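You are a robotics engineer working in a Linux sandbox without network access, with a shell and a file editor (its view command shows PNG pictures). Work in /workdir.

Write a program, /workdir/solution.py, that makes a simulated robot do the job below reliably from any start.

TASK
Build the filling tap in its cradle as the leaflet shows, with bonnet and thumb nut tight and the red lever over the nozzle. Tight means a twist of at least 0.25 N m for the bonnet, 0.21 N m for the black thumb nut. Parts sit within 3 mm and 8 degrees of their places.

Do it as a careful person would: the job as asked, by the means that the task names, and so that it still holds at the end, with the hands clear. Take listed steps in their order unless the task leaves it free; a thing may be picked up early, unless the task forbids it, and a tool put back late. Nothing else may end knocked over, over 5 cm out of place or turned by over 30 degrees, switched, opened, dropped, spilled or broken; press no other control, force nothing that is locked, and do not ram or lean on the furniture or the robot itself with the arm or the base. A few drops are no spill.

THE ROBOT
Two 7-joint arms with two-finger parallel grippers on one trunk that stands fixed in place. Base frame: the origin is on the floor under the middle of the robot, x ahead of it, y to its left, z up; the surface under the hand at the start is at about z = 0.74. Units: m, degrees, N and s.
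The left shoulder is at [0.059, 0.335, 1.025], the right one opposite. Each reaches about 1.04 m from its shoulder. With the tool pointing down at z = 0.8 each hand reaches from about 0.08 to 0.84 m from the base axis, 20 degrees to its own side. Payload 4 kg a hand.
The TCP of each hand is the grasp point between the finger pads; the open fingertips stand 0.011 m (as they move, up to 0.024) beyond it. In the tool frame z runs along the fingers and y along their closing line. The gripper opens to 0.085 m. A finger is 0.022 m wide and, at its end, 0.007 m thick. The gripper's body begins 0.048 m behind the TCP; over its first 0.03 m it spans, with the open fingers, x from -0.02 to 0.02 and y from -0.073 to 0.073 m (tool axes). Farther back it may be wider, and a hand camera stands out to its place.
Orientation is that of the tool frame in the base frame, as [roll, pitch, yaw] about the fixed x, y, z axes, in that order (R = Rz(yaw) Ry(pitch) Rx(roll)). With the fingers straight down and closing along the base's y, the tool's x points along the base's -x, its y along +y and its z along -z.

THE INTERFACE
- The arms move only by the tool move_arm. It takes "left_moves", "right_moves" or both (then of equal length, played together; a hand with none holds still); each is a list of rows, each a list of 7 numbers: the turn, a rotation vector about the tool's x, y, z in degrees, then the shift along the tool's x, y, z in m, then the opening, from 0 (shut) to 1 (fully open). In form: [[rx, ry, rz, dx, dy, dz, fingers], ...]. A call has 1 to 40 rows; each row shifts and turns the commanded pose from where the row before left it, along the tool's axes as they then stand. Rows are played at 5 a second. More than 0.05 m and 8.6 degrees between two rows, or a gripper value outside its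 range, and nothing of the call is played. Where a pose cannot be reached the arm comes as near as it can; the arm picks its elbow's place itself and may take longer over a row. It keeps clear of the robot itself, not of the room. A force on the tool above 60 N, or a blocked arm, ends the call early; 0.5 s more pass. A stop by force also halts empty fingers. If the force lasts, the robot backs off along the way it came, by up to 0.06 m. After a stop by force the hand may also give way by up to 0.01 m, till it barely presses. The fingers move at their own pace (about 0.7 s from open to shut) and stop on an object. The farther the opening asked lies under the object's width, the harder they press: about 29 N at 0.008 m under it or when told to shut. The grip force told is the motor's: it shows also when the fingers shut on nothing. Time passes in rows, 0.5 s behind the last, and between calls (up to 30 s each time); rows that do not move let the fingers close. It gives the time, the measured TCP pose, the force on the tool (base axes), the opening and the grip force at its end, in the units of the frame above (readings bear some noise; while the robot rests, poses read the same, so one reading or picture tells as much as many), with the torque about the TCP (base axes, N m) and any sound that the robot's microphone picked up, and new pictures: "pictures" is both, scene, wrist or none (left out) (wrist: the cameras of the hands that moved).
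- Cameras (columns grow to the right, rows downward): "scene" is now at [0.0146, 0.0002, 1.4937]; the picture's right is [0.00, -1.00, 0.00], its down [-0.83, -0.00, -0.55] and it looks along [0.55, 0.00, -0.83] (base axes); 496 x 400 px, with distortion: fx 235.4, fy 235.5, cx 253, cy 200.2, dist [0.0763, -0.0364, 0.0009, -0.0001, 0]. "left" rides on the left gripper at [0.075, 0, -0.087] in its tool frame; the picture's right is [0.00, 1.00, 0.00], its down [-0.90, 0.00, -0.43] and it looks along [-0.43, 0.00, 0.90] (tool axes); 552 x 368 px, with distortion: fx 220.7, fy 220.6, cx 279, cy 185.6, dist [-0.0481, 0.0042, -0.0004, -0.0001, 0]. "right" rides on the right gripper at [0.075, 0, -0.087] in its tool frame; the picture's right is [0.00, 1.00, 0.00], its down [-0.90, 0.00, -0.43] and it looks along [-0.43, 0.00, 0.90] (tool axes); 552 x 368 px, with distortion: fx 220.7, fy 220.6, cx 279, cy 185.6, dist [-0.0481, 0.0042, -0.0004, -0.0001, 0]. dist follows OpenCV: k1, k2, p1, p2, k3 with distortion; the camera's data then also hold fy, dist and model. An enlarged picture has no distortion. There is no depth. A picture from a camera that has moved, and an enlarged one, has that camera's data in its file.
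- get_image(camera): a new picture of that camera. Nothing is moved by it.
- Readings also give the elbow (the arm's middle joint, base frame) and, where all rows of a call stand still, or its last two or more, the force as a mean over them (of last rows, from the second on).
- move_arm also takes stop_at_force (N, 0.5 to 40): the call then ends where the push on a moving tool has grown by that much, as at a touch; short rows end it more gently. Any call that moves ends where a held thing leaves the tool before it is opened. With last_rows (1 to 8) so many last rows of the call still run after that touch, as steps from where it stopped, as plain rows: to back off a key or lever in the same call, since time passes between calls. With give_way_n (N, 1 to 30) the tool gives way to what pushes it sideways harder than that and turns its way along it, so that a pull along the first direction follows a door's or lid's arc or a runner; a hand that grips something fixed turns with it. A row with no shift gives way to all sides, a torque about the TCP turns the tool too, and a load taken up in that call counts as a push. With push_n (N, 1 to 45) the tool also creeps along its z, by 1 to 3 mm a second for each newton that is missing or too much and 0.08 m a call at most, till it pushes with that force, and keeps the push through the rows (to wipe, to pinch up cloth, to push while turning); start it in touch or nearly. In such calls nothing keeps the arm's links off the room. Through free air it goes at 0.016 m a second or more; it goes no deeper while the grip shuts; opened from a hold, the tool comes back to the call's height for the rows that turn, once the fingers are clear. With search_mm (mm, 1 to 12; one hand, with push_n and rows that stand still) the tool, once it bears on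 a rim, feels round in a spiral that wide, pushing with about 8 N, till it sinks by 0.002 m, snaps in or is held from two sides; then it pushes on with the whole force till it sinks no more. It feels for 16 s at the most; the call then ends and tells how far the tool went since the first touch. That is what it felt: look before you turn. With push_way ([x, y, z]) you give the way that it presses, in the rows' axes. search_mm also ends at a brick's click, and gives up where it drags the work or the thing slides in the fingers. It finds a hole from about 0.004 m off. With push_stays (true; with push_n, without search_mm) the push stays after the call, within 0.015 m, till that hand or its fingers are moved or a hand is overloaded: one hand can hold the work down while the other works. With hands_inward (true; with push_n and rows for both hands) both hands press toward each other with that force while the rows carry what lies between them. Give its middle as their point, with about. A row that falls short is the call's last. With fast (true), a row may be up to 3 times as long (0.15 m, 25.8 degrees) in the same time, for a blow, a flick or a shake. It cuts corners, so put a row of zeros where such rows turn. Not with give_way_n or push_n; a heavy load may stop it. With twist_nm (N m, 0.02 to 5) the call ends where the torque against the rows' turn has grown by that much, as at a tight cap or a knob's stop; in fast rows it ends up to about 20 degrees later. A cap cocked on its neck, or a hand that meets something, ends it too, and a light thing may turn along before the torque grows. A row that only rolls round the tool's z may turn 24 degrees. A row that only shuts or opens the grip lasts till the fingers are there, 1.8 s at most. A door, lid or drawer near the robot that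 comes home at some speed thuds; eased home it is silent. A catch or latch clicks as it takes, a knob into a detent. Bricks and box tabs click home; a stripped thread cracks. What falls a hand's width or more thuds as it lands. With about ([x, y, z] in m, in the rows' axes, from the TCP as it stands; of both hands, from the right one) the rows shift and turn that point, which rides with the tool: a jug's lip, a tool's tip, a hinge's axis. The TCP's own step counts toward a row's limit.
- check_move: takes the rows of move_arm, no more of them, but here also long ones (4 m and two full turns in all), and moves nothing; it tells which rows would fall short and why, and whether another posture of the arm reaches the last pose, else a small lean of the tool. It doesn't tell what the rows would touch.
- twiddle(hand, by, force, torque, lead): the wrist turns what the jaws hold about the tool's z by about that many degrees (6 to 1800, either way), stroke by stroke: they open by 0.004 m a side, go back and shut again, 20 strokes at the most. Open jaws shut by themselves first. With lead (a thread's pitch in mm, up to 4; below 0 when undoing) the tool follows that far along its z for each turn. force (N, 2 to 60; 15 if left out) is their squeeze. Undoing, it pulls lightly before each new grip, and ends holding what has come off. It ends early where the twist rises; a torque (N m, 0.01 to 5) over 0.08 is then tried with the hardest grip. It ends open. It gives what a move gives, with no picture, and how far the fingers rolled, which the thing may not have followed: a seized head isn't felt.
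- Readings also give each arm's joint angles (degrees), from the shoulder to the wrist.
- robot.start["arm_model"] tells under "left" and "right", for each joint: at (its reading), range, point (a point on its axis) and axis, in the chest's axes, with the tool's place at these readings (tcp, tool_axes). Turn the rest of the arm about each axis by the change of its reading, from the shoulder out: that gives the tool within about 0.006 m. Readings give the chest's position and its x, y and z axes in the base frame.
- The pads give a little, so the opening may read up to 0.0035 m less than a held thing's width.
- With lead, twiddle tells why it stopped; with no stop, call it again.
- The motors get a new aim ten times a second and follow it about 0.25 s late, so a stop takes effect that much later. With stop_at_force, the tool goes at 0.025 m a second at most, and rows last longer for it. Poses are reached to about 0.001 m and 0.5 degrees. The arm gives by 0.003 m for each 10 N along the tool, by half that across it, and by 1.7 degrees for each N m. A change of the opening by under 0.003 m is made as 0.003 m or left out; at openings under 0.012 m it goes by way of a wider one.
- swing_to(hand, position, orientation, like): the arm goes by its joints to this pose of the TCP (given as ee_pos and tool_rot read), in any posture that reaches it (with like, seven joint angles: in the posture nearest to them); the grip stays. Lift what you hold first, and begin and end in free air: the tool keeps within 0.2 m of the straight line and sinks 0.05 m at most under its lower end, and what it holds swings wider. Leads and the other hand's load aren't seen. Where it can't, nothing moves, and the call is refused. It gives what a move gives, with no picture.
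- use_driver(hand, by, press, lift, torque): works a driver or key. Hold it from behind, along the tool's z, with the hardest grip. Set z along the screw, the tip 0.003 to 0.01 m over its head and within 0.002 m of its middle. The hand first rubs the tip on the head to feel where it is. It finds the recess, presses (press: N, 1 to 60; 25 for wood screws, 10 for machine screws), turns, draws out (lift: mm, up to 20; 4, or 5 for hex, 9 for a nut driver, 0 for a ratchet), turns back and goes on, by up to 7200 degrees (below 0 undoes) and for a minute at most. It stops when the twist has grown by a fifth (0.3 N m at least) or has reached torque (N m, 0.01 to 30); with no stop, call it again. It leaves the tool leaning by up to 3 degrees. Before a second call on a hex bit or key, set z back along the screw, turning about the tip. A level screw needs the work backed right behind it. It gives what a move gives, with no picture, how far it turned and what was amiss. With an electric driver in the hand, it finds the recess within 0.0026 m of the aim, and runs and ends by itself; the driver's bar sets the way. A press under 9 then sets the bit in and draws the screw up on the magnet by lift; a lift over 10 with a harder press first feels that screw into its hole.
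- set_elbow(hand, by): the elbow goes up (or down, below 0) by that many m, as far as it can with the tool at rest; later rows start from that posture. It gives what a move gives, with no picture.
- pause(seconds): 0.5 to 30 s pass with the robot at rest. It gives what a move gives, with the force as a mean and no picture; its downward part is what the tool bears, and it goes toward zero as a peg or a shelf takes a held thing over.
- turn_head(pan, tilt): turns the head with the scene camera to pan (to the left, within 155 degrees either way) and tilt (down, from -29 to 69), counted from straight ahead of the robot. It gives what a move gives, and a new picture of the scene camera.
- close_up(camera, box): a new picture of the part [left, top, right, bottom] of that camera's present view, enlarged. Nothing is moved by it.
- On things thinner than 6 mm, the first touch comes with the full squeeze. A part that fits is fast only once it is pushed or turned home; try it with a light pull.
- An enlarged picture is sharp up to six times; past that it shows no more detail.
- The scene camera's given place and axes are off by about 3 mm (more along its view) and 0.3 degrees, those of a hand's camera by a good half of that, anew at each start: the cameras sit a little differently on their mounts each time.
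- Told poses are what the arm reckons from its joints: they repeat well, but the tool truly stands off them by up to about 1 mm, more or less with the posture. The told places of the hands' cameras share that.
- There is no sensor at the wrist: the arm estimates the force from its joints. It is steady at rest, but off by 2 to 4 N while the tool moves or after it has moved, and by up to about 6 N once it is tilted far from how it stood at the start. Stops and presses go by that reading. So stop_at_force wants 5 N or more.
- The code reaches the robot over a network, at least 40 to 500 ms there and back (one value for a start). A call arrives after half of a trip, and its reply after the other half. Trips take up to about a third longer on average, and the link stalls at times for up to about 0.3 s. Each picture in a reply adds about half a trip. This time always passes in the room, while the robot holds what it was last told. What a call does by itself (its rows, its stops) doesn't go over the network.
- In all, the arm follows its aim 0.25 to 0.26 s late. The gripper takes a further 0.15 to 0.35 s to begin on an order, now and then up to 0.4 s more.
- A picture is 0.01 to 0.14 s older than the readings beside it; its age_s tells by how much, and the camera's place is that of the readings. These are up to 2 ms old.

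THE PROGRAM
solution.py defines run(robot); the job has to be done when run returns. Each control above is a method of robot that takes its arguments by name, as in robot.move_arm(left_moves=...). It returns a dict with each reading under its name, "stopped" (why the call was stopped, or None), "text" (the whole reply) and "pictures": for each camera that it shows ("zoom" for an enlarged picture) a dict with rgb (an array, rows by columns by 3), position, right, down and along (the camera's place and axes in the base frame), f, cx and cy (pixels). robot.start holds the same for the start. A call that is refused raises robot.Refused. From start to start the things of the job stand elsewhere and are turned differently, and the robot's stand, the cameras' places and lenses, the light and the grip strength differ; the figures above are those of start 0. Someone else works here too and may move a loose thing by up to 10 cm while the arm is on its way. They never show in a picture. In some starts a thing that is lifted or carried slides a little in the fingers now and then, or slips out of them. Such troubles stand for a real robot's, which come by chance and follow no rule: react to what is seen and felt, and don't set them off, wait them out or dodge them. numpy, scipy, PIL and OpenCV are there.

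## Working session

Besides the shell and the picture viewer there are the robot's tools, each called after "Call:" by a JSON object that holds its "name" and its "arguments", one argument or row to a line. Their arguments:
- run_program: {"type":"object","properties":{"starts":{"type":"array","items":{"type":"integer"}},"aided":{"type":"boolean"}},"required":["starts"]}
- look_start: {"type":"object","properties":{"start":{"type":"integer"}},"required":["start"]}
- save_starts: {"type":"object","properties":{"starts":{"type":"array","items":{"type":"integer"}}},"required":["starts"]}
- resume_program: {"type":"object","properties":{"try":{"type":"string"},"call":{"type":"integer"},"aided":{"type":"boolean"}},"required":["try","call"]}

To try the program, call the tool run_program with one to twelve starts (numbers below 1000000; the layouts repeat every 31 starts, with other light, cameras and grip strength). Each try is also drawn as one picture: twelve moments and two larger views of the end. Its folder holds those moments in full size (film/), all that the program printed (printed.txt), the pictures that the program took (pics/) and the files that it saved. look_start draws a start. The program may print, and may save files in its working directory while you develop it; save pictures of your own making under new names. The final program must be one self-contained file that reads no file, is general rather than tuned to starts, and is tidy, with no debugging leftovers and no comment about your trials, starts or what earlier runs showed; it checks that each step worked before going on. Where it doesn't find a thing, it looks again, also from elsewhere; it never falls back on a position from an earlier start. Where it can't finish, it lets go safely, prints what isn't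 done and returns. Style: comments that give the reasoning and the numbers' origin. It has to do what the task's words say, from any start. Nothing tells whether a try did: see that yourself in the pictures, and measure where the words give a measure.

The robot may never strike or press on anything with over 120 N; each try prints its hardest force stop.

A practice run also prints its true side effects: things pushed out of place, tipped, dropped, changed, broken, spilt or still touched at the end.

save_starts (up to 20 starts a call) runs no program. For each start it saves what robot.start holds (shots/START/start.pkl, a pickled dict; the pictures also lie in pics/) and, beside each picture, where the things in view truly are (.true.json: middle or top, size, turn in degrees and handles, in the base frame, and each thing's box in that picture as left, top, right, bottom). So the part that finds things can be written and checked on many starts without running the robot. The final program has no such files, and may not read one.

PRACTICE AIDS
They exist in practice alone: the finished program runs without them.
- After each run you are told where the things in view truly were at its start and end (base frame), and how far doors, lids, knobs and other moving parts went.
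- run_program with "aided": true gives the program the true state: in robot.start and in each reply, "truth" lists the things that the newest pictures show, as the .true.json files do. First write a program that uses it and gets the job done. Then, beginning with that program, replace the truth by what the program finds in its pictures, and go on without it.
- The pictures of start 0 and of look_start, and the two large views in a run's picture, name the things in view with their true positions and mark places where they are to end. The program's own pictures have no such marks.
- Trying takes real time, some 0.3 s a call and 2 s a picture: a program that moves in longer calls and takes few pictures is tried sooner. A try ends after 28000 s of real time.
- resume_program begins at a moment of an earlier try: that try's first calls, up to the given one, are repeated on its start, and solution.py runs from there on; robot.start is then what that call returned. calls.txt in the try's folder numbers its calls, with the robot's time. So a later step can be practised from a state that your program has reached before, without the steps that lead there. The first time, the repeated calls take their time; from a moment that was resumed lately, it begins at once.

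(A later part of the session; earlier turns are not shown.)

```bash
cd /workdir && cat src/5_job.py
```

```text
# ---------------------------------------------------------------------------- the job

TABLE_GUESS = 740.      # as told; each hand feels for the true height
SAFE = 123.             # whatever travels stays this far above the board: 6 mm over the unscrewed nut
SPARE_GAP = 8.          # the fingers come down 4 mm clear of a part on each side
SEEN = .33              # the score from which a fit counts; mere clutter stays under about 0.25
TRIES = 6               # for each part
HAND = hand_points(0)


def best(found):
    """Of entries that end with a score, the one with the highest."""
    return max(found, key=lambda entry: entry[-1])


def find_bore(views, where):
    """The stem looks the same after a quarter turn but for its ball, so that alone decides."""
    return max(where @ pose(yaw=[0, 90]), key=lambda turn: fit(views, BALL, turn, (1.5, 1.5, 3, 0, 0, 0))[1])


@dataclass
class Place:
    """Where a part is to be let go."""
    frame: np.ndarray       # the pose of what takes it
    goals: np.ndarray       # the part's poses in that frame; any of them will do
    rise: float             # how far over the goal its way in begins
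    solids: list            # what the hand has to keep clear of there
    landmark: Shape = None  # what shows the frame in a picture


class Job:
    def __init__(self, robot):
        self.robot = robot
        self.arms = [Arm(robot, side) for side in ("right", "left")]
        self.active = None      # the arm that is out over the board; the other one is parked
        self.parts = make_parts()
        self.seats, self.stem, self.lever = self.parts[:2], self.parts[2], self.parts[7]
        self.site = None
        self.casting = None     # it has a degree and a millimetre or two of play in its cradle
        self.lens = None        # the scene camera's data, as the head stands
        self.scene_error = np.zeros(3)

    # The room as it is known

    def on_site(self, x, y, z=0.):
        return (self.site @ [x, y, z, 1])[:3]

    def loose(self):
        return [part for part in self.parts if not part.built and all(part is not arm.load for arm in self.arms)]

    @staticmethod
    def bodies(parts, but=None):
        return [bounded(placed(part.shape.solid, part.where), part.where[:2, 3], part.shape.radius)
                for part in parts if part.where is not None and part is not but]

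    def round_tap(self, but=None):
        """The solids that stand round the tap, which a hand at work on it has to miss."""
        return [placed(solid, self.site) for solid in FIXTURES] + self.bodies(self.loose(), but)

    def solids(self, but=None):
        return [placed(solid, self.site) for solid in FIXTURES + [BOWL]] + self.bodies(self.parts, but)

    def floor(self, points, part):
        """The height in the site's frame of what a part would rest on at these points."""
        flat = carry(inv(self.site), points)[:, :2]
        low, high = np.transpose(BOARD)
        on_board = ((low - 5 < flat) & (flat < high + 5)).all(1)      # it may overhang, and be seen 5 mm off
        return np.where(norm(flat - part.rack, axis=1) < 15, RACK, np.where(on_board, 0., TABLE))

    def clearance(self, hand, cloud, solids):
        """How near a hand comes to things when it is lowered straight into this pose. Only the
        fingers' ends may touch the ground."""
        points = carry(hand, cloud)
        over_ground = placed(ground, self.site)(points[cloud[:, 2] < 0]).min()
        points = np.vstack([points + [0, 0, rise] for rise in range(0, 100, 12)])
        low = points[:, 2] < self.site[2, 3] + SAFE
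        low[:len(cloud)] = True
        return min(over_ground, union(solids)(points[low]).min())

    def plan(self, stages, gap, arms=None):
        """Chooses among ways to do something. Each stage gives the hand's poses, as a table with a
        cell for each way, and the solids to keep clear of. Gives the arm and its pose at each stage."""
        cloud = hand_points(gap)
        tables = np.broadcast_arrays(*[poses for poses, _ in stages])
        ways = []
        for arm in arms or self.arms:
            costs = sum(arm.strain(poses) for poses, _ in stages) + 4 * (arm is not self.active)
            ways += [(costs[cell], arm, cell) for cell in zip(*np.nonzero(np.isfinite(costs)))]
        known, least, choice = {}, np.inf, None
        for cost, arm, cell in sorted(ways, key=lambda way: way[0]):
            for table, (_, solids) in zip(tables, stages):
                if solids and cost < least:
                    key = table[cell].tobytes()
                    if key not in known:
                        known[key] = self.clearance(table[cell], cloud, solids)
                    # Under 2 mm is within the errors of sight and arm; over 10 mm is ample.
                    cost += np.inf if known[key] < 2 else 1.5 * max(10 - known[key], 0)
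            if cost < least:
                least, choice = cost, (arm, [table[cell].copy() for table in tables])
        if choice is None:
            raise Blocked("no hand can get at it")
        return choice

    # Getting about

    def height(self, arm, at):
        """How high over the board the lowest point of the hand and its load is in this pose."""
        points = np.vstack([HAND, arm.load.points(arm.held)]) if arm.load else HAND
        return carry(at, points)[:, 2].min() - self.site[2, 3]

    def overhead(self, arm, at):
        return raised(at, max(SAFE - self.height(arm, at), 0))

    def go_over(self, arm, goal, gap=None):
        """Straight up to the safe height, then across to above the goal. The fingers only take up a
        new gap once they are clear."""
        if self.height(arm, arm.aim) < SAFE - 3:
            arm.travel(arm.line(arm.aim, self.overhead(arm, arm.aim), step=15))
        if gap is not None:
            arm.opening = gap
        path = arm.line(arm.aim, self.overhead(arm, goal))
        arm.travel([arm.within_reach(self.overhead(arm, at)) for at in path])

    def hover(self, arm, point, roll, gap=None):
        """Takes the empty hand over a point, with its camera turned this far from outward."""
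        self.go_over(arm, pose(*point, arm.outward(point) + roll) @ DOWN @ pose(x=-15), gap)

    @staticmethod
    def parked(arm):
        """High and to the side: out of the other arm's way and of the head's view of the board."""
        side = np.sign(arm.shoulder[1])
        return pose(340, side * 420, 1030, side * 15) @ DOWN

    def use(self, arm):
        """Makes this arm the one that works; with None, both are parked."""
        if self.active not in (None, arm):
            self.go_over(self.active, self.parked(self.active))
        self.active = arm
        return arm

    def nearest(self, point):
        return min(self.arms, key=lambda arm: norm(point - arm.shoulder))

    # Finding things

    def scene(self, point, radius):
        picture = close_up(self.robot, "scene", self.lens, camera_pose(self.lens), point, radius)
        return View(picture, self.scene_error)

    def find_board(self):
        """The green board gives the site but for a half turn, which the casting on it settles."""
        size, middle = np.ptp(BOARD, axis=1), np.mean(BOARD, axis=1)
        level = TABLE_GUESS - TABLE
        for pan, tilt in (0, 48), (25, 48), (-25, 48), (0, 30), (0, 65), (55, 48), (-55, 48):
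            self.lens = self.robot.turn_head(pan=pan, tilt=tilt)["pictures"]["scene"]
            view = View(self.lens)
            mask = cv2.morphologyEx(view.mask("green").astype(np.uint8), cv2.MORPH_OPEN, np.ones((3, 3)))
            for outline in cv2.findContours(mask, cv2.RETR_EXTERNAL, cv2.CHAIN_APPROX_NONE)[0]:
                points = view.on_level(outline[:, 0], level)[:, :2].astype(np.float32)
                centre, sides, yaw = cv2.minAreaRect(points)
                if abs(np.sort(sides)[::-1] / size - 1).max() > .2:
                    continue
                whole, inner = self.scene([*centre, level], 250), self.scene([*centre, level], 100)
                rough = pose(*centre, level, yaw + 90 * (sides[0] < sides[1])) @ pose(*-middle)
                board, _ = fit([whole], BOARD_EDGE, rough, (20, 20, 0, 4, 0, 0))
                casting, score = best(fit([inner], CASTING, site, (6, 6, 0, 0, 0, 0))
                                      for site in (board, board @ pose(*2 * middle, yaw=180)))
                if score > SEEN:
                    self.site = casting
                    return
        raise Trouble("the board with the casting is not to be seen")

    def calibrate(self, arm):
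        """Finds the casting as this arm reckons, and how its camera really sits. The camera's error
        turns with the hand while the casting stays put, so looks from three sides part the two.
        A touch on the rim then parts the camera's error along its view from the board's height.
        The head's camera and the second arm are set right by the first arm."""
        self.use(arm)
        looks = []
        for roll in 100, 0, -100, 50, -50:
            if len(looks) < 3:
                self.hover(arm, self.on_site(0, 0, RIM), roll, 60)
                view = arm.look(carry(self.site, CASTING.points), 10)
                where, score = fit([view], CASTING, self.site, (11, 11, 10, 2.5, 0, 0))
                if score > SEEN:
                    looks.append((where, arm.pose))
        if len(looks) < 3:
            raise Trouble(f"the {arm.side} hand's camera does not show the casting")
        yaw = yaw_of(sum(where for where, _ in looks))

        def solve(level):
            factors = np.vstack([np.c_[np.eye(3, 2), -hand[:3, :3]] for _, hand in looks])
            seen = np.concatenate([where[:3, 3] - [0, 0, level] for where, _ in looks])
            result = np.linalg.lstsq(factors, seen, rcond=None)[0]
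            return pose(*result[:2], level, yaw), result[2:]

        casting, _ = solve(self.site[2, 3])
        # Open fingers would fold under the touch, so they are shut. The rim's radius is 33 mm.
        _, (touch,) = self.plan([(casting @ grips((-33, 0, RIM), 0, (90, 270)), self.round_tap())], 0, [arm])
        self.go_over(arm, touch, 0)
        rise = arm.feel(raised(touch, -20)) - 20
        if abs(rise) > 17:
            raise Trouble("the casting's rim is not to be felt where it was seen")
        casting, arm.camera_error = solve(casting[2, 3] + rise)
        if self.casting is None:
            self.scene_error = casting[:3, 3] - self.site[:3, 3]
            self.site, self.casting = pose(*self.scene_error) @ self.site, casting
        else:
            arm.error = self.casting[:3, 3] - casting[:3, 3]
            arm.aim = pose(*arm.error) @ arm.aim

    def sightings(self, view, part, stance):
        """The places where a picture seems to show a part in this stance, with their scores."""
        middles = [tube(7, -np.inf, np.inf, at=other.where[:2, 3]) for other in self.parts if other.where is not None]
        taken = union(self.bodies(self.parts) + middles + [placed(solid, self.site) for solid in (BOWL, leaflet)])

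        def allowed(points, rest):
            floor = rest[2, 3] - stance.rest[2, 3] - self.site[2, 3]
            result = abs(self.floor(points, part) - floor) < 1
            result[result] = taken(points[result] + [0, 0, 2]) > 5
            return result

        rests = np.vstack([self.site @ pose(z=floor) @ stance.headings(part.shape) for floor in (TABLE, 0, RACK)])
        tried = []
        for guess in scan(view, part.shape, rests, allowed):
            if len(tried) < 8 and sum(norm(guess[:3, 3] - other) < 8 for other in tried) < 3:
                tried.append(guess[:3, 3])
                where, score = fit([view], part.shape, guess, (3, 3, 0, stance.play, 0, 0))
                if view.shown(part.shape, where) > .5 and view.coloured(part.shape, where) > .4:
                    yield where, stance, score
                    if score > .6:      # nothing else scores as high
                        return

    def search(self, views):
        """Looks through pictures for the parts that are lost. The bright and big ones go first, so
        that a hole or a shadow in them is not taken for a small grey one."""
        own_screens = [view.screens for view in views]
        lost = [part for part in self.loose() if part.where is None]
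        for part in sorted(lost, key=lambda part: (part.shape.colour in ("steel", "black"), -part.shape.radius)):
            found = [(None, part.upright, SEEN + .05)]
            for stance in part.upright, part.fallen:
                if stance and best(found)[-1] < .5:      # a fallen part can pass for an upright one up to there
                    for view, screens in zip(views, own_screens):
                        view.screens = screens + self.solids()
                        found += self.sightings(view, part, stance)
            part.where, part.stance, _ = best(found)

    def look_round(self, point):
        arm = self.use(self.nearest(point))
        self.hover(arm, np.r_[point[:2], self.site[2, 3] + 190], 0, 85)
        self.search([arm.look(point, 130)])

    def survey(self, needed):
        """Finds lost parts: where they were last, then with the head's camera on the board and round
        it, then with a hand's camera all over, first behind the casting, where the head cannot see."""
        def lost():
            return [part for part in needed if part.where is None]

        for part in lost():
            if part.last is not None:
                self.look_round(part.last)
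        for places, radius in ([(-170, -10), (15, -10), (200, -10)], 150), \
                ([(-350, -60), (-120, -240), (160, -240), (380, -60)], 170):
            if lost():
                self.use(None)
                self.search([self.scene(self.on_site(*place), radius) for place in places])
        for place in (0, 80), (-170, 30), (190, 30), (0, -100), (-300, -80), (330, -80), (-130, -230), (160, -230):
            if lost():
                self.look_round(self.on_site(*place))

    def two_looks(self, arm, part, points, rolls, gap=None):
        """Pictures of a part from two sides, which also tell its height."""
        views = []
        for roll in rolls:
            self.hover(arm, points.mean(0), np.clip(roll, -130, 130), gap)
            views.append(arm.look(points, 14, self.solids(but=part)))
        return views

    def inspect(self, part, arm, take):
        """Takes a close look at a part, and makes sure of its neighbours too: someone may have moved
        things since they were seen."""
        roll, play = arm.roll(take), part.stance.play
        views = self.two_looks(arm, part, part.points(part.where), (roll - np.copysign(75, roll), roll),
                               part.stance.width + SPARE_GAP)
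        # From afar the standing stem looks much alike from all sides, so every heading gets a try.
        standing_stem = part.stance is self.stem.upright
        guesses = part.where @ pose(yaw=np.arange(0, 90, 22.5) if standing_stem else [0])
< truncated lines 290-333 >
...    others = union(self.bodies(self.parts, but=part) + [placed(BOWL, self.site)])
        rack = max((self.site @ pose(*slot) for slot in SLOTS), key=lambda rack: others(raised(rack, 5)[None, :3, 3]))
        return Place(rack, raised(part.upright.rest, drop) @ part.ways, 20, solids, SLOT)

    # Taking and placing

    def plan_carry(self, part, place):
        """The arm and its pose to take a part so that it can be brought to this place."""
        lifted = part.points(raised(part.where, np.arange(2., 40, 2)))
        if any(body(lifted).min() < 0 for body in self.bodies(self.loose(), but=part)):
            raise Blocked("it lies under something else")
        stance = part.stance
        takes = part.where @ stance.turns[:, None, None] @ stance.grips
        leaves = place.frame @ place.goals[:, None] @ stance.grips
        arm, (take, *_) = self.plan([(takes, self.solids(but=part)), (leaves, place.solids), (raised(takes, 25), []),
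                                     (raised(leaves, place.rise), [])], stance.width + SPARE_GAP)
        return self.use(arm), take

    def fetch(self, part, place_for):
        """Picks a part up. Gives the arm, and the place for it as things stand by then."""
        self.inspect(part, *self.plan_carry(part, place_for(part)))
        place = place_for(part)
        arm, take = self.plan_carry(part, place)
        self.reach_down(arm, take, part.stance.width + SPARE_GAP)
        self.grasp(arm, part.stance.width)
        # The closing pads centre the part and square it up; along them it stays where it lay.
        arm.load, arm.held = part, inv(take) @ part.where
        arm.held[[0, 2], 3] = (inv(arm.pose) @ part.where)[[0, 2], 3]
        part.lose()
        return arm, place

    def reach_down(self, arm, goal, gap):
        self.go_over(arm, goal, gap)
        if arm.feel(goal) > 4:      # the fingers may meet the ground up to 2.5 mm early
            raise Trouble("the fingers met something on their way down")

    @staticmethod
    def grasp(arm, width):
        arm.set_fingers(0)
        if not width - GIVE < arm.gap < width + 2:
            found = arm.gap
            arm.set_fingers(max(found, width) + SPARE_GAP)
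            raise Trouble(f"the fingers closed to {found:.0f} mm, not to {width:.0f} mm")

    def check_hold(self, arm):
        """Measures how the part sits in the fingers: it may have slid or swung between the pads."""
        part = arm.load
        guess = arm.pose @ arm.held
        view = arm.look(part.points(guess), 10)
        view.screens = view.screens[:1]     # the part does not hide itself
        where, score = refit([view], part.shape, guess, (2.5, 1.2, 1, 0, 0, 0), (7, 1.5, 7, 2, 15, 2), .7,
                             arm.pose @ pose(z=fingertip(part.stance.width) - 4))
        if score < SEEN - .05:
            raise Trouble("it cannot be made out in the fingers")
        arm.held = inv(arm.pose) @ (find_bore([view], where) if part.stance is self.stem.upright else where)

    def approach(self, arm, place):
        """The hand's poses with its load just over the way in, and at the goal."""
        hands = place.frame @ place.goals @ inv(arm.held)
        return self.plan([(raised(hands, place.rise), []), (hands, place.solids)], arm.gap + 5, [arm])[1]

    def bring(self, arm, place):
        """Takes the load to just over its way in, and gives the hand's pose at the goal. The load
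        and its place are measured from one pose of the hand, so that the errors of arm and camera cancel."""
        hand = self.overhead(arm, self.approach(arm, place)[0])
        if place.landmark:
            marks = carry(place.frame, place.landmark.points)

            def shown(at):
                rays = View.rays(marks, (at @ arm.mount)[:3, 3])
                return min((union(arm.screens(at))(rays) > 0).all(1).mean(), .75)

            # The hand stands aside till three quarters of the landmark show past its load.
            asides = carry(pose(yaw=yaw_of(hand)), np.array([(-25, 0, 0), (-45, 0, 0), (-15, 32, 0), (-60, 0, 0)]))
            hand = max((arm.within_reach(pose(*aside) @ hand) for aside in asides), key=shown)
        self.go_over(arm, hand)
        self.check_hold(arm)
        if place.landmark:
            view = arm.look(marks, 5, self.bodies(self.parts))
            where, score = fit([view], place.landmark, place.frame, (3, 3, 0, 1.5, 0, 0))
            if score > SEEN:
                place.frame = where
        above, down = self.approach(arm, place)
        self.go_over(arm, above)
        arm.feel(above)
        return down

    def insert(self, arm, place):
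        """Lowers the held part into the tap. Where it catches, a steady push with a wiggle slides
        it over a chamfer; where that fails, the hand feels round for the hole. It may yet slide in the
        fingers on its way, so a firm stop a little short of the goal counts, and more so on later tries."""
        for short in 4.5, 6, 8:
            down = self.bring(arm, place)
            if arm.feel(down) < 1.2:
                return
            wiggle = [[*turn * arm.pose[2, :3], 0, 0, 0] for turn in (0, 0, 0, 2, 2, -2, -2, -2, -2, 2, 2, 0)]
            for rows, options in (wiggle, {}), (wiggle, {}), ([STILL] * 3, {"search_mm": 3}):
                arm.push(rows, 10, **options)
                down[:2, 3] = arm.pose[:2, 3]
                if arm.feel(down) < short:
                    return
        raise Trouble("it does not go in")

    def set_aside(self, part):
        """Stands a part up where there is room round it."""
        arm, place = self.fetch(part, self.place_aside)
        down = self.bring(arm, place)
        arm.feel(raised(down, -3))      # far enough for it to touch down, whatever the errors
        arm.release(12)
        part.where, part.stance = raised(down @ arm.held, -part.stance.drop), part.upright

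    def make_room(self, part):
        """Sets a part aside or, if it is hemmed in, the nearest of its neighbours that can be taken."""
        others = [other for other in self.loose() if other is not part and other.where is not None]
        others.sort(key=lambda other: norm(other.points(other.where) - part.where[:3, 3], axis=1).min())
        for other in [part] + others[:3]:
            racked = other in self.seats and other.stance is other.upright
            if other.where is not None and not racked:
                try:
                    return self.set_aside(other)
                except Blocked:
                    self.recover()
        raise Blocked("no hand can get at it")

    def take_for_tap(self, part):
        for _ in range(4):
            self.survey([part])
            if part.where is None:
                raise Trouble("it is not to be seen")
            if part.stance is part.upright:
                with suppress(Blocked):
                    return self.fetch(part, self.place_in_tap)
            self.make_room(part)
        raise Blocked("no hand can get at it")

    def put_in(self, part):
        arm, place = self.take_for_tap(part)
        self.insert(arm, place)
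        arm.release(5)      # no more, to leave the gasket's inner finger clear of the stem
        part.built, self.casting = True, place.frame

    def put_down(self, arm):
        """Lowers the load onto a free spot just as it hangs, to be taken afresh."""
        hangs = arm.pose @ arm.held
        hands = (self.site @ self.free_spots(arm.load, hangs[:3, 3])
                 @ inv(pose(*hangs[:3, 3], yaw_of(hangs))) @ arm.pose)
        hand = hands[arm.strain(raised(hands, 60)).argmin()]
        self.go_over(arm, hand)
        arm.feel(raised(hand, -self.height(arm, hand) - 3))
        arm.release(12)

    def recover(self):
        """Frees the hand after a trouble."""
        arm = self.active
        if arm and arm.load:
            part = arm.load
            if not arm.has_lost_load():
                with suppress(Trouble):
                    self.put_down(arm)
            part.last, arm.load = (arm.pose @ arm.held)[:3, 3], None
            # What slips out over the bowl may well have gone in; a look at the tap will tell.
            part.built = bool(norm(part.last[:2] - self.casting[:2, 3]) < 20)
        if arm and arm.opening == 0:
            arm.set_fingers(arm.gap + SPARE_GAP)

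    # Work on the tap

    def look_at_tap(self, part):
        """The pose of a part in the tap, in the casting's frame."""
        arm, home = self.active, self.casting @ part.home
        now = arm.roll(arm.pose)
        if part in self.seats:      # it shows best from across the bowl
            across = wrap(bearing(self.casting[:3, 3] - home[:3, 3]) - arm.outward(home[:3, 3]))
            rolls = sorted((across - 45, across + 45), key=lambda roll: abs(roll - now))
        else:
            rolls = now - np.copysign([0, 100], now)
        views = self.two_looks(arm, part, part.points(home), rolls, 60)
        turn = 30 if part.lead and part.upright.period else part.upright.play      # a hexagon may stand any way
        part.where, score = refit(views, part.shape, home, (2, 2, 1, turn, 2, 2), (5, 5, 12, turn, 12, 12), 1.5)
        if score < SEEN - .05:
            part.built = False
            part.lose()
            raise Trouble("it is not in the tap")
        return inv(self.casting) @ part.where

    def press(self, part, level, high_side):
        """Presses a part with the fingertips, one of them on its high side. True if it goes down to the level."""
        spins = high_side + grid((90, 270), (-25, 0, 25)).sum(1) if part.straddle else (90, 270)
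        # A seat is pressed a little inward of its middle, to miss the ledge beside its slot.
        hands = self.casting @ grips((.75 * part.home[0, 3], 0, level + part.top), part.straddle, spins)
        arm, (hand,) = self.plan([(hands, self.round_tap())], part.straddle, [self.active])
        self.go_over(arm, hand, part.straddle)
        arm.feel(hand)
        arm.push([STILL] * 8, 14)
        return arm.pose[2, 3] < hand[2, 3] + 1

    def settle(self, part):
        """Makes sure that a part which was let go lies down and level, or on its thread's start."""
        level = part.home[2, 3] + (part.drop if part.lead else 0)
        felt_down = 0
        for _ in range(4):
            sits = self.look_at_tap(part)
            if sits[2, 3] < level + 2 and tilt_of(sits) < part.lean or felt_down == 2:
                return
            felt_down += self.press(part, level, bearing(-sits[:3, 2]))
        raise Trouble("it does not go down")

    def screw(self, part):
        """Turns a part clockwise till it is tight: by half turns till a rising twist ends one, and then
        by short steps, since the hand backs off after such a stop. The torque reading has an offset of
        its own, so the twist is taken as the torque that goes when the fingers open."""
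        arm, width = self.active, part.upright.width
        # Under 68 mm, the joints of the open fingers would sweep the stop pin.
        tips = np.r_[part.where[:2, 3], self.casting[2, 3] + max(part.home[2, 3] + part.top - 9.5, 68)]
        outward, heading = arm.outward(tips), yaw_of(part.where) + 30
        short_steps = 0
        for stroke in range(int(2 * part.drop / part.lead) + 20):
            roll = 120 - (120 + outward - heading) % 60      # as far back as the wrist likes, on two flats
            start = arm.within_reach(grips(tips, width, [outward + roll], [0])[0])
            if stroke:
                arm.move(start)
            else:
                self.reach_down(arm, start, width + 12)
            self.grasp(arm, width)
            if short_steps:
                short_steps -= 1
                arm.play(rolling(part.pace, 2.5) + [STILL])
            elif not arm.push(rolling(180, part.pace), 6, twist_nm=.33):     # a lower limit is within the noise
                short_steps = 6
            loaded, heading = arm.twist, yaw_of(arm.pose)
            arm.set_fingers(width + 12)
            if loaded - arm.twist > part.tight + .1:      # the difference is good to about 0.05 N m
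                break
        else:
            raise Trouble("it turns on and on without getting tight")
        if self.look_at_tap(part)[2, 3] > part.home[2, 3] + 2.5:
            raise Trouble("it is stiff before it is down")

    def line_up(self, hands, width):
        """Turns the stem by closing the fingers on its square, or on the lever, in one of these poses."""
        arm, (hand,) = self.plan([(self.casting @ hands, self.round_tap())], width + 16)
        self.reach_down(self.use(arm), hand, width + 16)
        self.grasp(arm, width)
        arm.set_fingers(width + 16)

    def fit_part(self, part):
        if not part.built:
            if part is self.lever:      # the bonnet may have turned the stem a little
                aims = self.stem.home @ pose(yaw=yaw_of(part.home)) @ self.stem.ways
                self.line_up(aims[:, None] @ self.stem.upright.grips, self.stem.upright.width)
            self.put_in(part)
        if part.lead:       # turning needs an upright hand, so the arm with the shorter way does it
            self.use(self.nearest(self.casting[:3, 3]))
        self.settle(part)
        if part.lead:
            self.screw(part)

    def set_lever(self):
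        """Tightening the nut drives the lever against its stop and the stem 7 degrees past that, by
        the play of its square. Turning both back by 3 degrees keeps each well within 8 of its place."""
        self.line_up(pose(z=self.lever.home[2, 3], yaw=1.8) @ grips((80, 0, 1.5), 16.2, (0, 180)), 16.2)
        if abs(yaw_of(self.look_at_tap(self.lever))) > 5:
            raise Trouble("it is not over the nozzle")

    def persist(self, name, step, *arguments):
        """Tries a step till it works."""
        for _ in range(TRIES):
            try:
                return step(*arguments)
            except (Trouble, self.robot.Refused) as trouble:
                print(f"The {name}: {trouble}.")
                self.recover()
        raise Trouble(f"the {name} is not as it should be")

    def work(self):
        for arm in self.arms:
            arm.swing(self.parked(arm))
        self.find_board()
        for arm in self.arms:
            self.persist(f"{arm.side} hand's sighting of the casting", self.calibrate, arm)
        self.persist("search for the parts", self.survey, self.parts)
        for part in self.parts:
            self.persist(part.name, self.fit_part, part)
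        self.persist(self.lever.name, self.set_lever)


def run(robot):
    job = Job(robot)
    try:
        job.work()
        print("The tap is built.")
    except (Trouble, robot.Refused) as trouble:
        missing = ", ".join(part.name for part in job.parts if not part.built) or "none"
        print(f"The tap is not finished: {trouble}. Parts that are not in it: {missing}.")
    with suppress(Trouble, robot.Refused):
        job.recover()
        job.use(None)
```

```bash
cd /workdir && sed -n 286,336p src/5_job.py; cat src/4_arm.py
```

```text
                               part.stance.width + SPARE_GAP)
        # From afar the standing stem looks much alike from all sides, so every heading gets a try.
        standing_stem = part.stance is self.stem.upright
        guesses = part.where @ pose(yaw=np.arange(0, 90, 22.5) if standing_stem else [0])
        where, _ = best(fit(views, part.shape, guess, (8, 8, 0, play, 0, 0)) for guess in guesses)
        where, score = refit(views, part.shape, where, (1, 1, 0, play / 2, 0, 0), (4, 4, 10, play / 2, 12, 12), 2.5)
        if score < SEEN:
            part.lose()
            raise Trouble("it is not where it was seen before")
        part.where = find_bore(views, where) if standing_stem else where

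        wide = arm.look(where[:3, 3], 120)
        for other in self.loose():
            if other is not part and other.where is not None:
                wide.screens = arm.screens(arm.pose) + self.solids(but=other)
                if wide.shown(other.shape, other.where) > .7:
                    other.where, score = fit([wide], other.shape, other.where, (7, 7, 0, other.stance.play, 0, 0))
                    if score < SEEN - .05:
                        other.lose()
        wide.screens = arm.screens(arm.pose)
        self.search([wide])

    # Places

    def place_in_tap(self, part):
        goals = raised(part.home, part.drop) @ part.ways
        mouth = STEM_TOP if self.stem.built else RIM
        rise = max(mouth + part.foot + 4 - goals[0, 2, 3], 0)
        return Place(self.casting, goals, rise, self.round_tap(but=part), CASTING)

    def free_spots(self, part, near):
        """Poses in the site's frame where a part can stand on the board, the best first: 45 mm from
        everything else will do, and then the nearer the better."""
        x, y, yaw = grid(span(-235, 265, 20), span(-130, 110, 20), np.arange(0, 360, 15)).T
        spots = pose(x, y, 0, yaw) @ part.upright.rest
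        points = carry(spots, part.shape.points[::len(part.shape.points) // 16])
        room = union(self.solids(but=part) + [placed(RESTS, self.site)])(carry(self.site, points)).min(1)
        low, high = np.transpose(BOARD)
        inside = ((low + 10 < points[..., :2]) & (points[..., :2] < high - 10)).all((1, 2))
        merit = np.minimum(room, 45) - .05 * norm((self.site @ spots)[:, :3, 3] - near, axis=1)
        return spots[inside][np.argsort(-merit[inside])[:96]]

    def place_aside(self, part):
        """A place where a part can wait upright; a seat needs an empty rack for that."""
        drop, solids = part.stance.drop, self.solids(but=part)
        if part not in self.seats:
            return Place(self.site, raised(self.free_spots(part, part.where[:3, 3]), drop), 20, solids)
        others = union(self.bodies(self.parts, but=part) + [placed(BOWL, self.site)])
        rack = max((self.site @ pose(*slot) for slot in SLOTS), key=lambda rack: others(raised(rack, 5)[None, :3, 3]))
        return Place(rack, raised(part.upright.rest, drop) @ part.ways, 20, solids, SLOT)



# ---------------------------------------------------------------------------- the arms

SPARE_REACH = 6.        # an arm stretched further than this short of straight moves badly
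SPARE_ANGLE = 15.       # nearer to the end of a joint's range, the elbow swings out instead
GIVE = 3.5              # the pads give by up to this much
STILL = [0.] * 6


def rolling(angle, pace):
    """Rows that roll a hand about its fingers, clockwise as seen from the wrist."""
    count = int(abs(angle) / pace) + 1
    return [[0, 0, angle / count, 0, 0, 0]] * count + [STILL]


def hand_boxes(gap):
    """The hand as boxes (x, y and z ranges in the tool frame), the two pads first."""
    tip, inner = fingertip(gap), gap / 2
    fingers = [((-PAD, PAD), (inner, inner + 7), (tip - 38, tip)),           # pad
               ((-14, 14), (inner + 5, inner + 13), (tip - 30, tip - 9)),    # its backing
               ((-18, 18), (inner + 5, inner + 21), (tip - 40, tip - 24)),   # joint
               ((-20, 20), (inner + 1, min(inner + 42, 73)), (-48, tip - 40))]   # links
    boxes = [(xs, (side * ys[0], side * ys[1]), zs) for xs, ys, zs in fingers for side in (1, -1)]
    return boxes + [((-20, 20), (-73, 73), (-78, -48)),       # body, as told
                    ((-56, 56), (-46, 46), (-360, -78)),      # wrist
                    ((56, 97), (-17, 17), (-112, -76))]       # camera


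def hand_points(gap):
    """Points all over the outside of the hand, closer together toward the fingertips."""
    points = []
    for ranges in hand_boxes(gap):
        low, high = np.sort(ranges).T
        step = 4 if high[2] > -10 else 10 if low[2] > -200 else 15
        cloud = grid(*[span(a, b, step) for a, b in zip(low, high)])
        points.append(cloud[((cloud == low) | (cloud == high)).any(1)])
    return np.vstack(points)


class Arm:
    """One arm with its hand and camera."""

    def __init__(self, robot, side):
        self.robot, self.side = robot, side
        start = robot.start
        self.error = np.zeros(3)        # the hand's true less its told place, in the base's axes
        self.read(start)
        self.opening = self.gap
        model = start["arm_model"][side]
        joints = 1000 * np.array(model["point"])
        self.shoulder = (np.array(start["chest axes"]).T @ [*joints[0, :2], joints[1, 2]]
                         + 1000 * np.array(start["chest position"]))
        self.upper = norm(joints[3] - joints[1])
        self.fore = norm(joints[5] - joints[3])
        self.hand = norm(1000 * np.array(model["tcp"]) - joints[5])
        self.reach = self.upper + self.fore - SPARE_REACH
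        self.mirror = np.sign(model["axis"][0][2])    # the two arms count their joints oppositely
        self.lens = start["pictures"][side]
        self.mount = inv(self.pose) @ camera_pose(self.lens)
        self.camera_error = np.zeros(3)               # true less told place, in the tool's axes
        self.limits = np.array(model["range"])[:, 1] - SPARE_ANGLE
        self.load = None        # the part in the fingers
        self.held = None        # and its pose in the tool's frame

    def read(self, reply):
        def value(name):
            return np.array(reply[f"{self.side}_{name}"], float)
        roll, pitch, yaw = value("tool_rot")
        self.pose = pose(*1000 * value("ee_pos") + self.error, yaw, pitch, roll)
        self.aim = self.pose        # the pose that the next rows will start from
        self.gap = 1000 * float(value("finger_gap"))
        self.force = value("force")
        self.twist = float(value("moment")[2])
        self.joints = value("joint angles")
        self.stopped = reply["stopped"]

    # Reach and posture

    def stretch(self, poses):
        """From the shoulder to the wrist."""
        return poses[..., :3, 3] - self.hand * poses[..., :3, 2] - self.shoulder

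    def posture(self, poses):
        """The seven joint angles for these poses with the elbow straight above the arm's line."""
        line = self.stretch(poses)
        length = np.minimum(norm(line, axis=-1), self.upper + self.fore - 1)
        upper, fore = self.upper, self.fore
        lift = np.degrees(np.arctan2(line[..., 2], norm(line[..., :2], axis=-1))
                          + np.arccos((upper ** 2 + length ** 2 - fore ** 2) / (2 * upper * length)))
        bend = np.degrees(np.arccos((length ** 2 - upper ** 2 - fore ** 2) / (2 * upper * fore)))
        wrist = inv(pose(yaw=bearing(line), pitch=90 - lift + bend)) @ poses
        return np.stack([self.mirror * bearing(line), 90 - lift, 0 * lift, bend,
                         -self.mirror * bearing(wrist[..., :3, 2]), tilt_of(wrist),
                         self.mirror * bearing(wrist[..., 2, :3])], -1)

    def strain(self, poses):
        """How awkward these poses are: leaning, a rolled wrist and a stretched arm all count."""
        length, joints = norm(self.stretch(poses), axis=-1), self.posture(poses)
        cost = (180 - tilt_of(poses)) / 3 + (joints[..., 6] / 70) ** 2 + np.maximum(length - self.reach + 30, 0) / 10
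        bent = joints[..., 5] > 2 * SPARE_ANGLE     # a straight wrist has to spin round for small moves
        return np.where((length <= self.reach) & (abs(joints) < self.limits).all(-1) & bent, cost, np.inf)

    def roll(self, at):
        """How far the hand's camera is turned from outward, as the wrist's last joint has it."""
        return self.mirror * self.posture(at)[6]

    def outward(self, point):
        """The bearing of a point from the shoulder. The wrist's roll is in the middle of its
        range when the hand's camera is on that side."""
        return float(bearing(point - self.shoulder))

    def within_reach(self, goal):
        """The pose, leaned outward about the fingertips as little as needed: that brings the wrist nearer."""
        axis = unit(np.cross(goal[:3, 3] - self.shoulder, [0, 0, 1]))
        for _ in range(120):
            if norm(self.stretch(goal)) <= self.reach:
                break
            goal = turned(goal @ pose(z=20), .5 * axis) @ pose(z=-20)
        return goal

    def line(self, start, end, step=40.):
        """Poses from start to end, a row apart. The turn is split into a heading and a lean, and
        the heading goes the way round that the wrist's range allows."""
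        def split(at):
            axis = np.cross([0, 0, -1], at[:3, 2])
            lean = unit(axis) * (180 - tilt_of(at))
            roll = self.roll(at) + self.outward(at[:3, 3])
            return np.r_[at[:3, 3], roll + wrap(yaw_of(turned(at, -lean)) - roll), lean]
        first, last = split(start), split(end)
        change = last - first
        count = int(max(norm(change[:3]) / step, (abs(change[3]) + norm(change[4:])) / 8)) + 1
        return [self.within_reach(turned(pose(*values[:4]) @ DOWN, values[4:]))
                for values in np.linspace(first, last, count + 1)[1:]]

    # Moving

    def play(self, rows, **options):
        """Plays rows of turn and shift. True if nothing stopped them."""
        rows = [[*map(float, row[:3]), *(float(v) / 1000 for v in row[3:]),
                 float(np.clip(self.opening / 85, 0, 1))] for row in rows]
        for first in range(0, len(rows), 40):
            self.read(self.robot.move_arm(**{f"{self.side}_moves": rows[first:first + 40]}, **options))
            if self.has_lost_load():
                raise Trouble("it slipped out of the fingers")
            if self.stopped:
                return False
        return True

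    def follow(self, path, **options):
        """Goes through these poses. The hand comes to rest some 0.5 mm off its aim, another way
        each time, so only a third of that is made good in the next move; more would hunt."""
        rows = []
        for start, end in zip([self.aim] + path, path):
            turn, shift = difference(start, end)
            parts = int(max(norm(turn) / 8.5, norm(shift) / 49)) + 1    # the limits of a row
            for part in range(parts):
                done = Rotation.from_rotvec(turn * part / parts, degrees=True)
                rows.append([*turn / parts, *done.inv().apply(shift / parts)])
        arrived = self.play(rows + [STILL], **options)    # the still row lets the arm catch up
        turn, shift = difference(path[-1], self.pose)
        if arrived and norm(shift) < 1.6 and norm(turn) < 1:
            self.aim = path[-1] @ turned(pose(*shift / 3), turn / 3)
        return arrived

    def travel(self, path):
        """Goes through free air."""
        if not self.follow(path):
            raise Trouble(f"the {self.side} arm {self.stopped}")

    def move(self, goal, step=40., **options):
        return self.follow(self.line(self.aim, goal, step), **options)

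    def feel(self, goal, force=10.):
        """Goes gently down toward a pose, and gives the height that is left where it meets something.
        The force reading wanders, so a stop only counts when a second try gets no further."""
        for _ in range(4):
            before = self.pose[2, 3]
            arrived = self.move(goal, step=5, stop_at_force=force)
            left = self.pose[2, 3] - goal[2, 3]
            if arrived and left > 1.6:      # it bears on something, too lightly for a stop: ease off
                self.aim = goal
                self.follow([raised(goal, left)])
            if arrived or left < 1.2 or before - self.pose[2, 3] < 1.5:
                break
        return left

    def push(self, rows, force, **options):
        """Plays rows while the hand presses straight down."""
        return self.play(rows, push_n=force, push_way=(-self.pose[2, :3]).tolist(), **options)

    def set_fingers(self, gap):
        self.opening = gap
        self.follow([self.aim])

    def has_lost_load(self):
        return self.load is not None and self.gap < self.load.stance.width - GIVE

    def release(self, spare):
        """Under 12 mm the fingers would go by way of a wider gap."""
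        self.set_fingers(max(self.load.stance.width + spare, 13.5))
        self.load = None

    def swing(self, goal):
        """Goes through free air by the joints, and ends with the elbow up."""
        self.read(self.robot.swing_to(
            hand=self.side, position=(goal[:3, 3] / 1000).tolist(), like=self.posture(goal).tolist(),
            orientation=Rotation.from_matrix(goal[:3, :3]).as_euler("xyz", degrees=True).tolist()))

    # Seeing

    def screens(self, at):
        """What the hand itself puts in its camera's way, in a given pose."""
        fingers = placed(union([block(*ranges) for ranges in hand_boxes(self.gap)[:8]]), at)
        return [fingers, placed(self.load.shape.solid, at @ self.held)] if self.load else [fingers]

    def look(self, points, margin, solids=()):
        """An enlarged picture of these points; the solids may stand in the way."""
        picture = close_up(self.robot, self.side, self.lens, self.pose @ self.mount, points, margin)
        error = self.error + self.pose[:3, :3] @ self.camera_error
        return View(picture, error, self.screens(self.pose) + list(solids))
```

```bash
cd /workdir && cat src/2_seeing.py
```

```text
# ---------------------------------------------------------------------------- seeing
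#
# Everything is found the same way: the edges of its known shape are drawn into the picture for
# many trial poses, and the pose whose edges lie best on the picture's edges wins. Edges hold up
# under any light, also on polished metal; colour only helps to tell the parts apart.

def circle(radius, z, where=np.eye(4)):
    """Points of a sharp edge, each with the edge's direction."""
    angles = span(0, 2 * np.pi, min(1.5 / radius, .25))[1:]
    out = np.c_[np.cos(angles), np.sin(angles), 0 * angles]
    return np.c_[carry(where, radius * out + [0, 0, z]), np.cross([0, 0, 1], out) @ where[:3, :3].T]


def stroke(*corners, step=1.5):
    """The same for straight edges from corner to corner."""
    pieces = []
    for start, end in zip(np.array(corners[:-1], float), np.array(corners[1:], float)):
        points = start + span(0, 1, step / norm(end - start))[1:-1, None] * (end - start)
        pieces.append(np.c_[points, np.tile(unit(end - start), (len(points), 1))])
    return np.vstack(pieces)


def rectangle(xs, ys, z, step=1.5):
    return stroke(*[(xs[i], ys[j], z) for i, j in ((0, 0), (1, 0), (1, 1), (0, 1), (0, 0))], step=step)


def barrel(radius, bottom, top):
    """Points of a round face, each with its normal. Those seen at a graze form its outline."""
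    angles, heights = grid(np.radians(np.arange(0, 360, 5)), span(bottom, top, 2)).T
    out = np.c_[np.cos(angles), np.sin(angles), 0 * angles]
    return np.c_[radius * out + np.outer(heights, [0, 0, 1]), out]


def sphere(radius, count=1500):
    heights, angles = np.linspace(-1, 1, count), np.arange(count) * np.pi * (3 - np.sqrt(5))
    out = np.c_[np.sqrt(1 - heights[:, None] ** 2) * np.c_[np.cos(angles), np.sin(angles)], heights]
    return np.c_[radius * out, out]


class Shape:
    """What a thing looks like: sharp edges, round faces, its body, and spots of its colour."""

    def __init__(self, edges, faces=(), solids=(), colour=None, spots=()):
        self.edges = np.vstack(edges)
        self.faces = np.vstack([np.empty((0, 6)), *faces])
        self.solid = union(solids)
        self.colour = colour
        self.spots = np.vstack([np.empty((0, 3)), *[spot[:, :3] for spot in spots]])
        self.points = np.vstack([self.edges, self.faces[::5]])[:, :3]
        self.radius = norm(self.points, axis=1).max()


# Ranges of hue (degrees), saturation and brightness, wide enough for a colour cast and for glare.
COLOURS = {"green": ((85, 185), (.2, 1), (.05, 1)),
           "blue": ((195, 240), (.45, 1), (.12, 1)),
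           "yellow": ((36, 72), (.45, 1), (.15, 1)),
           "brown": ((8, 40), (.45, 1), (.12, 1)),
           "red": ((-25, 20), (.3, 1), (.15, 1)),
           "black": ((0, 360), (0, .4), (0, .5)),
           "steel": ((0, 360), (0, .4), (.12, 1))}


def camera_pose(picture):
    """A picture's camera as a pose: x to the right, y down and z along the view."""
    result = np.eye(4)
    axes = np.array([picture["right"], picture["down"], picture["along"]]).T
    result[:3, :3] = Rotation.from_matrix(axes).as_matrix()
    result[:3, 3] = 1000 * np.array(picture["position"])
    return result


def close_up(robot, name, lens, camera, points, margin):
    """Enlarges the part of a camera's view that holds these points, and a margin in mm round them.
    Enlarged pictures have no distortion."""
    local = carry(inv(camera), np.reshape(points, (-1, 3)))
    pixels = lens["f"] * local[:, :2] / local[:, 2:] + [lens["cx"], lens["cy"]]
    size = np.array(lens["rgb"].shape[1::-1])
    needed = np.ptp(pixels, axis=0) + 2 * margin * lens["f"] / local[:, 2].mean()
    half = size / 2 * np.clip((needed / size).max(), 1 / 6, 1)      # sharp up to 6 times
    middle = np.clip((pixels.min(0) + pixels.max(0)) / 2, half, size - half)
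    box = np.rint(np.r_[middle - half, middle + half]).astype(int).tolist()
    return robot.close_up(camera=name, box=box)["pictures"]["zoom"]


class View:
    """An enlarged picture with its camera, and the solids that may stand in front of things."""

    def __init__(self, picture, error=0., screens=()):
        camera = camera_pose(picture)
        self.axes, self.eye = camera[:3, :3], camera[:3, 3] + error
        self.f, self.middle = picture["f"], np.array([picture["cx"], picture["cy"]])
        self.rgb = picture["rgb"].astype(np.float32)
        self.size = np.array(self.rgb.shape[1::-1])
        self.screens = list(screens)
        self.maps = {}

    def pixels(self, points):
        local = (points - self.eye) @ self.axes
        return local[..., :2] / local[..., 2:] * self.f + self.middle

    def on_level(self, pixels, z):
        """The points at height z that these pixels show."""
        rays = np.c_[(pixels - self.middle) / self.f, np.ones(len(pixels))] @ self.axes.T
        return self.eye + rays * ((z - self.eye[2]) / rays[:, 2])[:, None]

    def pixel_size(self, point):
        return (point - self.eye) @ self.axes[:, 2] / self.f

    def mask(self, colour):
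        if colour not in self.maps:
            hue, saturation, value = cv2.split(cv2.cvtColor(
                cv2.GaussianBlur(self.rgb, (0, 0), 1) / 255, cv2.COLOR_RGB2HSV))
            hues, saturations, values = COLOURS[colour]
            inside = (((hue - hues[0]) % 360 <= hues[1] - hues[0])
                      & (saturations[0] <= saturation) & (saturation <= saturations[1])
                      & (values[0] <= value) & (value <= values[1]))
            if colour != "green":
                inside &= self.mask("green") == 0
            self.maps[colour] = inside.astype(np.float32)
        return self.maps[colour]

    def edge_map(self, blur):
        """Each pixel's edge as a vector at twice its angle, so that light-to-dark and
        dark-to-light count alike. Its length is near 1 on any edge that stands out of the grain."""
        if blur not in self.maps:
            image = cv2.GaussianBlur(np.log(self.rgb + 20), (0, 0), blur)
            field = ((cv2.Sobel(image, -1, 1, 0) + 1j * cv2.Sobel(image, -1, 0, 1)) ** 2).sum(-1)
            strength = np.sqrt(abs(field)).astype(np.float32)
            nearby = cv2.dilate(strength, np.ones((2 * int(1.5 * blur + 1) + 1,) * 2))
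            field /= strength * (nearby + 2.5 * np.median(strength)) + 1e-9
            self.maps[blur] = np.dstack([field.real, field.imag]).astype(np.float32)
        return self.maps[blur]

    @staticmethod
    def sample(image, pixels):
        """The image's values at a table of pixels, 0 outside it."""
        pixels = pixels.astype(np.float32)
        return np.hstack([cv2.remap(image, pixels[:, first:first + 30000], None, cv2.INTER_LINEAR)
                          for first in range(0, pixels.shape[1], 30000)])

    @staticmethod
    def rays(points, eye):
        """Points along the first 100 mm of the lines of sight."""
        return points[:, None] + unit(eye - points)[:, None] * np.r_[.5, 1:12, 12:100:2.5][:, None]

    def unscreened(self, points):
        rays = self.rays(points, self.eye)
        return np.all([(screen(rays) > 0).all(1) for screen in self.screens] + [np.full(len(rays), True)], 0)

    def own_outline(self, shape, where):
        """The edges that the shape would show in this pose with nothing else in the way."""
        eye = carry(inv(where), self.eye[None])
        points, normals = shape.faces[:, :3], shape.faces[:, 3:]
        toward = unit(eye - points)
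        grazing = abs((toward * normals).sum(1)) < .044     # half the 5 degrees between a barrel's points
        edges = np.vstack([shape.edges, np.c_[points, unit(np.cross(normals, toward))][grazing]])
        return edges[(shape.solid(self.rays(edges[:, :3], eye)) > -.15).all(1)]

    def outline(self, shape, where):
        edges = self.own_outline(shape, where)
        return edges[self.unscreened(carry(where, edges[:, :3]))]

    def shown(self, shape, where):
        """The share of the shape's outline that lies in the picture with nothing in front of it."""
        pixels = self.pixels(carry(where, self.outline(shape, where)[:, :3]))
        return ((0 < pixels) & (pixels < self.size)).all(1).sum() / max(len(self.own_outline(shape, where)), 1)

    def agreement(self, edges, poses, blur):
        """For each pose and edge point: 1 on a like edge of the picture, about 0 elsewhere."""
        at = self.pixels(carry(poses, edges[:, :3]))
        x, y = np.moveaxis(unit(self.pixels(carry(poses, edges[:, :3] + edges[:, 3:])) - at), -1, 0)
        found = self.sample(self.edge_map(blur), at)
        return found[..., 0] * (y * y - x * x) - found[..., 1] * 2 * x * y

    def coloured(self, shape, where):
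        """The share of the shape's unscreened spots that have its colour."""
        spots = carry(where, shape.spots)
        spots = spots[self.unscreened(spots)]
        return float(self.sample(self.mask(shape.colour), self.pixels(spots)[None]).mean()) if len(spots) else 0.


def fit(views, shape, guess, spread, frame=None):
    """The best pose near a guess, and its score from 0 to 1. The spread gives how far x, y, z,
    yaw, pitch and roll may differ, in a frame that stands upright in the guess unless it is given.

    A wide draw on blurred edges picks the right hill; differential evolution then climbs it on
    ever sharper ones."""
    rng = np.random.default_rng(0)
    spread = np.array(spread, float)
    frame = pose(*guess[:3, 3]) if frame is None else frame
    rest = inv(frame) @ guess
    crowd = rng.uniform(-1, 1, (min(12 * 5 ** np.count_nonzero(spread), 3000), 6))
    crowd[0] = 0
    best = guess
    for smear in (.6, .25, 0):    # mm
        seen = [(view, view.outline(shape, best),
                 round(max(smear / view.pixel_size(best[:3, 3]), 1.) * 2) / 2) for view in views]
        seen = [entry for entry in seen if len(entry[1]) > 10]
        if not seen:
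            return guess, 0.

        def rate(trials):
            poses = frame @ pose(*(trials * spread).T) @ rest
            return np.hstack([view.agreement(edges, poses, blur) for view, edges, blur in seen]).mean(1)

        scores = rate(crowd)
        order = np.argsort(-scores)[:40]
        crowd, scores = crowd[order], scores[order]
        for _ in range(20):
            leaders = np.argsort(-scores)[rng.integers(6, size=len(crowd))]
            one, other = rng.integers(len(crowd), size=(2, len(crowd)))
            trials = np.clip(crowd + .6 * (crowd[leaders] - crowd) + .7 * (crowd[one] - crowd[other]), -1, 1)
            new = rate(trials)
            crowd[new > scores], scores[new > scores] = trials[new > scores], new[new > scores]
        winner = crowd[scores.argmax()]
        best = frame @ pose(*winner * spread) @ rest
        crowd = np.clip(winner + rng.normal(size=(200, 6)) * rng.uniform(0, .15, (200, 1)), -1, 1)
        crowd[0] = winner
    return best, float(scores.max())


def refit(views, shape, guess, likely, possible, slack, frame=None):
    """A fit within the likely spread, unless one within the possible spread is clearly better and
    lies over slack mm from it. The narrow fit is the more exact, as pictures say little about depth."""
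    near, near_score = fit(views, shape, guess, likely, frame)
    far, far_score = fit(views, shape, guess, possible, frame)
    apart = placed(shape.solid, near)(carry(far, shape.points)).max()
    return far if far_score > near_score + .06 and apart > slack else near, max(near_score, far_score)


def scan(view, shape, rests, allowed):
    """The likeliest places of a shape anywhere in a picture, best first. The rests are the ways
    it may lie, as poses at their heights; allowed tells at which points."""
    found = []
    for rest in rests:
        height = rest[2, 3]
        size = view.pixel_size(view.on_level(view.size[None] / 2, height)[0])
        blur = float(np.clip(round(2.4 / size) / 2, 1.5, 8))     # about 1.2 mm
        pixels = grid(*[np.arange(0, side, 1.5 * blur) for side in view.size])
        points = view.on_level(pixels, height)
        keep = np.flatnonzero(allowed(points, rest))
        spots = shape.spots[::len(shape.spots) // 8] @ rest[:3, :3].T
        for spot in spots[:2], spots:      # two spots weed out most places
            if len(keep):
                colour = view.sample(view.mask(shape.colour), view.pixels(points[keep] + spot[:, None]))
                keep = keep[colour.mean(0) > .4]
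        tiles = (3 * pixels[keep] // view.size) @ [1, 3]     # the outline differs over the picture
        for tile in np.unique(tiles):
            poses = np.tile(rest, ((tiles == tile).sum(), 1, 1))
            poses[:, :3, 3] = points[keep[tiles == tile]]
            edges = view.own_outline(shape, poses.mean(0))
            for count, best in (24, 100), (len(edges), 1):
                scores = view.agreement(edges[np.linspace(0, len(edges) - 1, count).astype(int)], poses, blur).mean(1)
                poses = poses[np.argsort(-scores)[:best]]
            found.append((scores.max(), poses[0]))
    return [where for score, where in sorted(found, key=lambda entry: -entry[0]) if score > .2]
```

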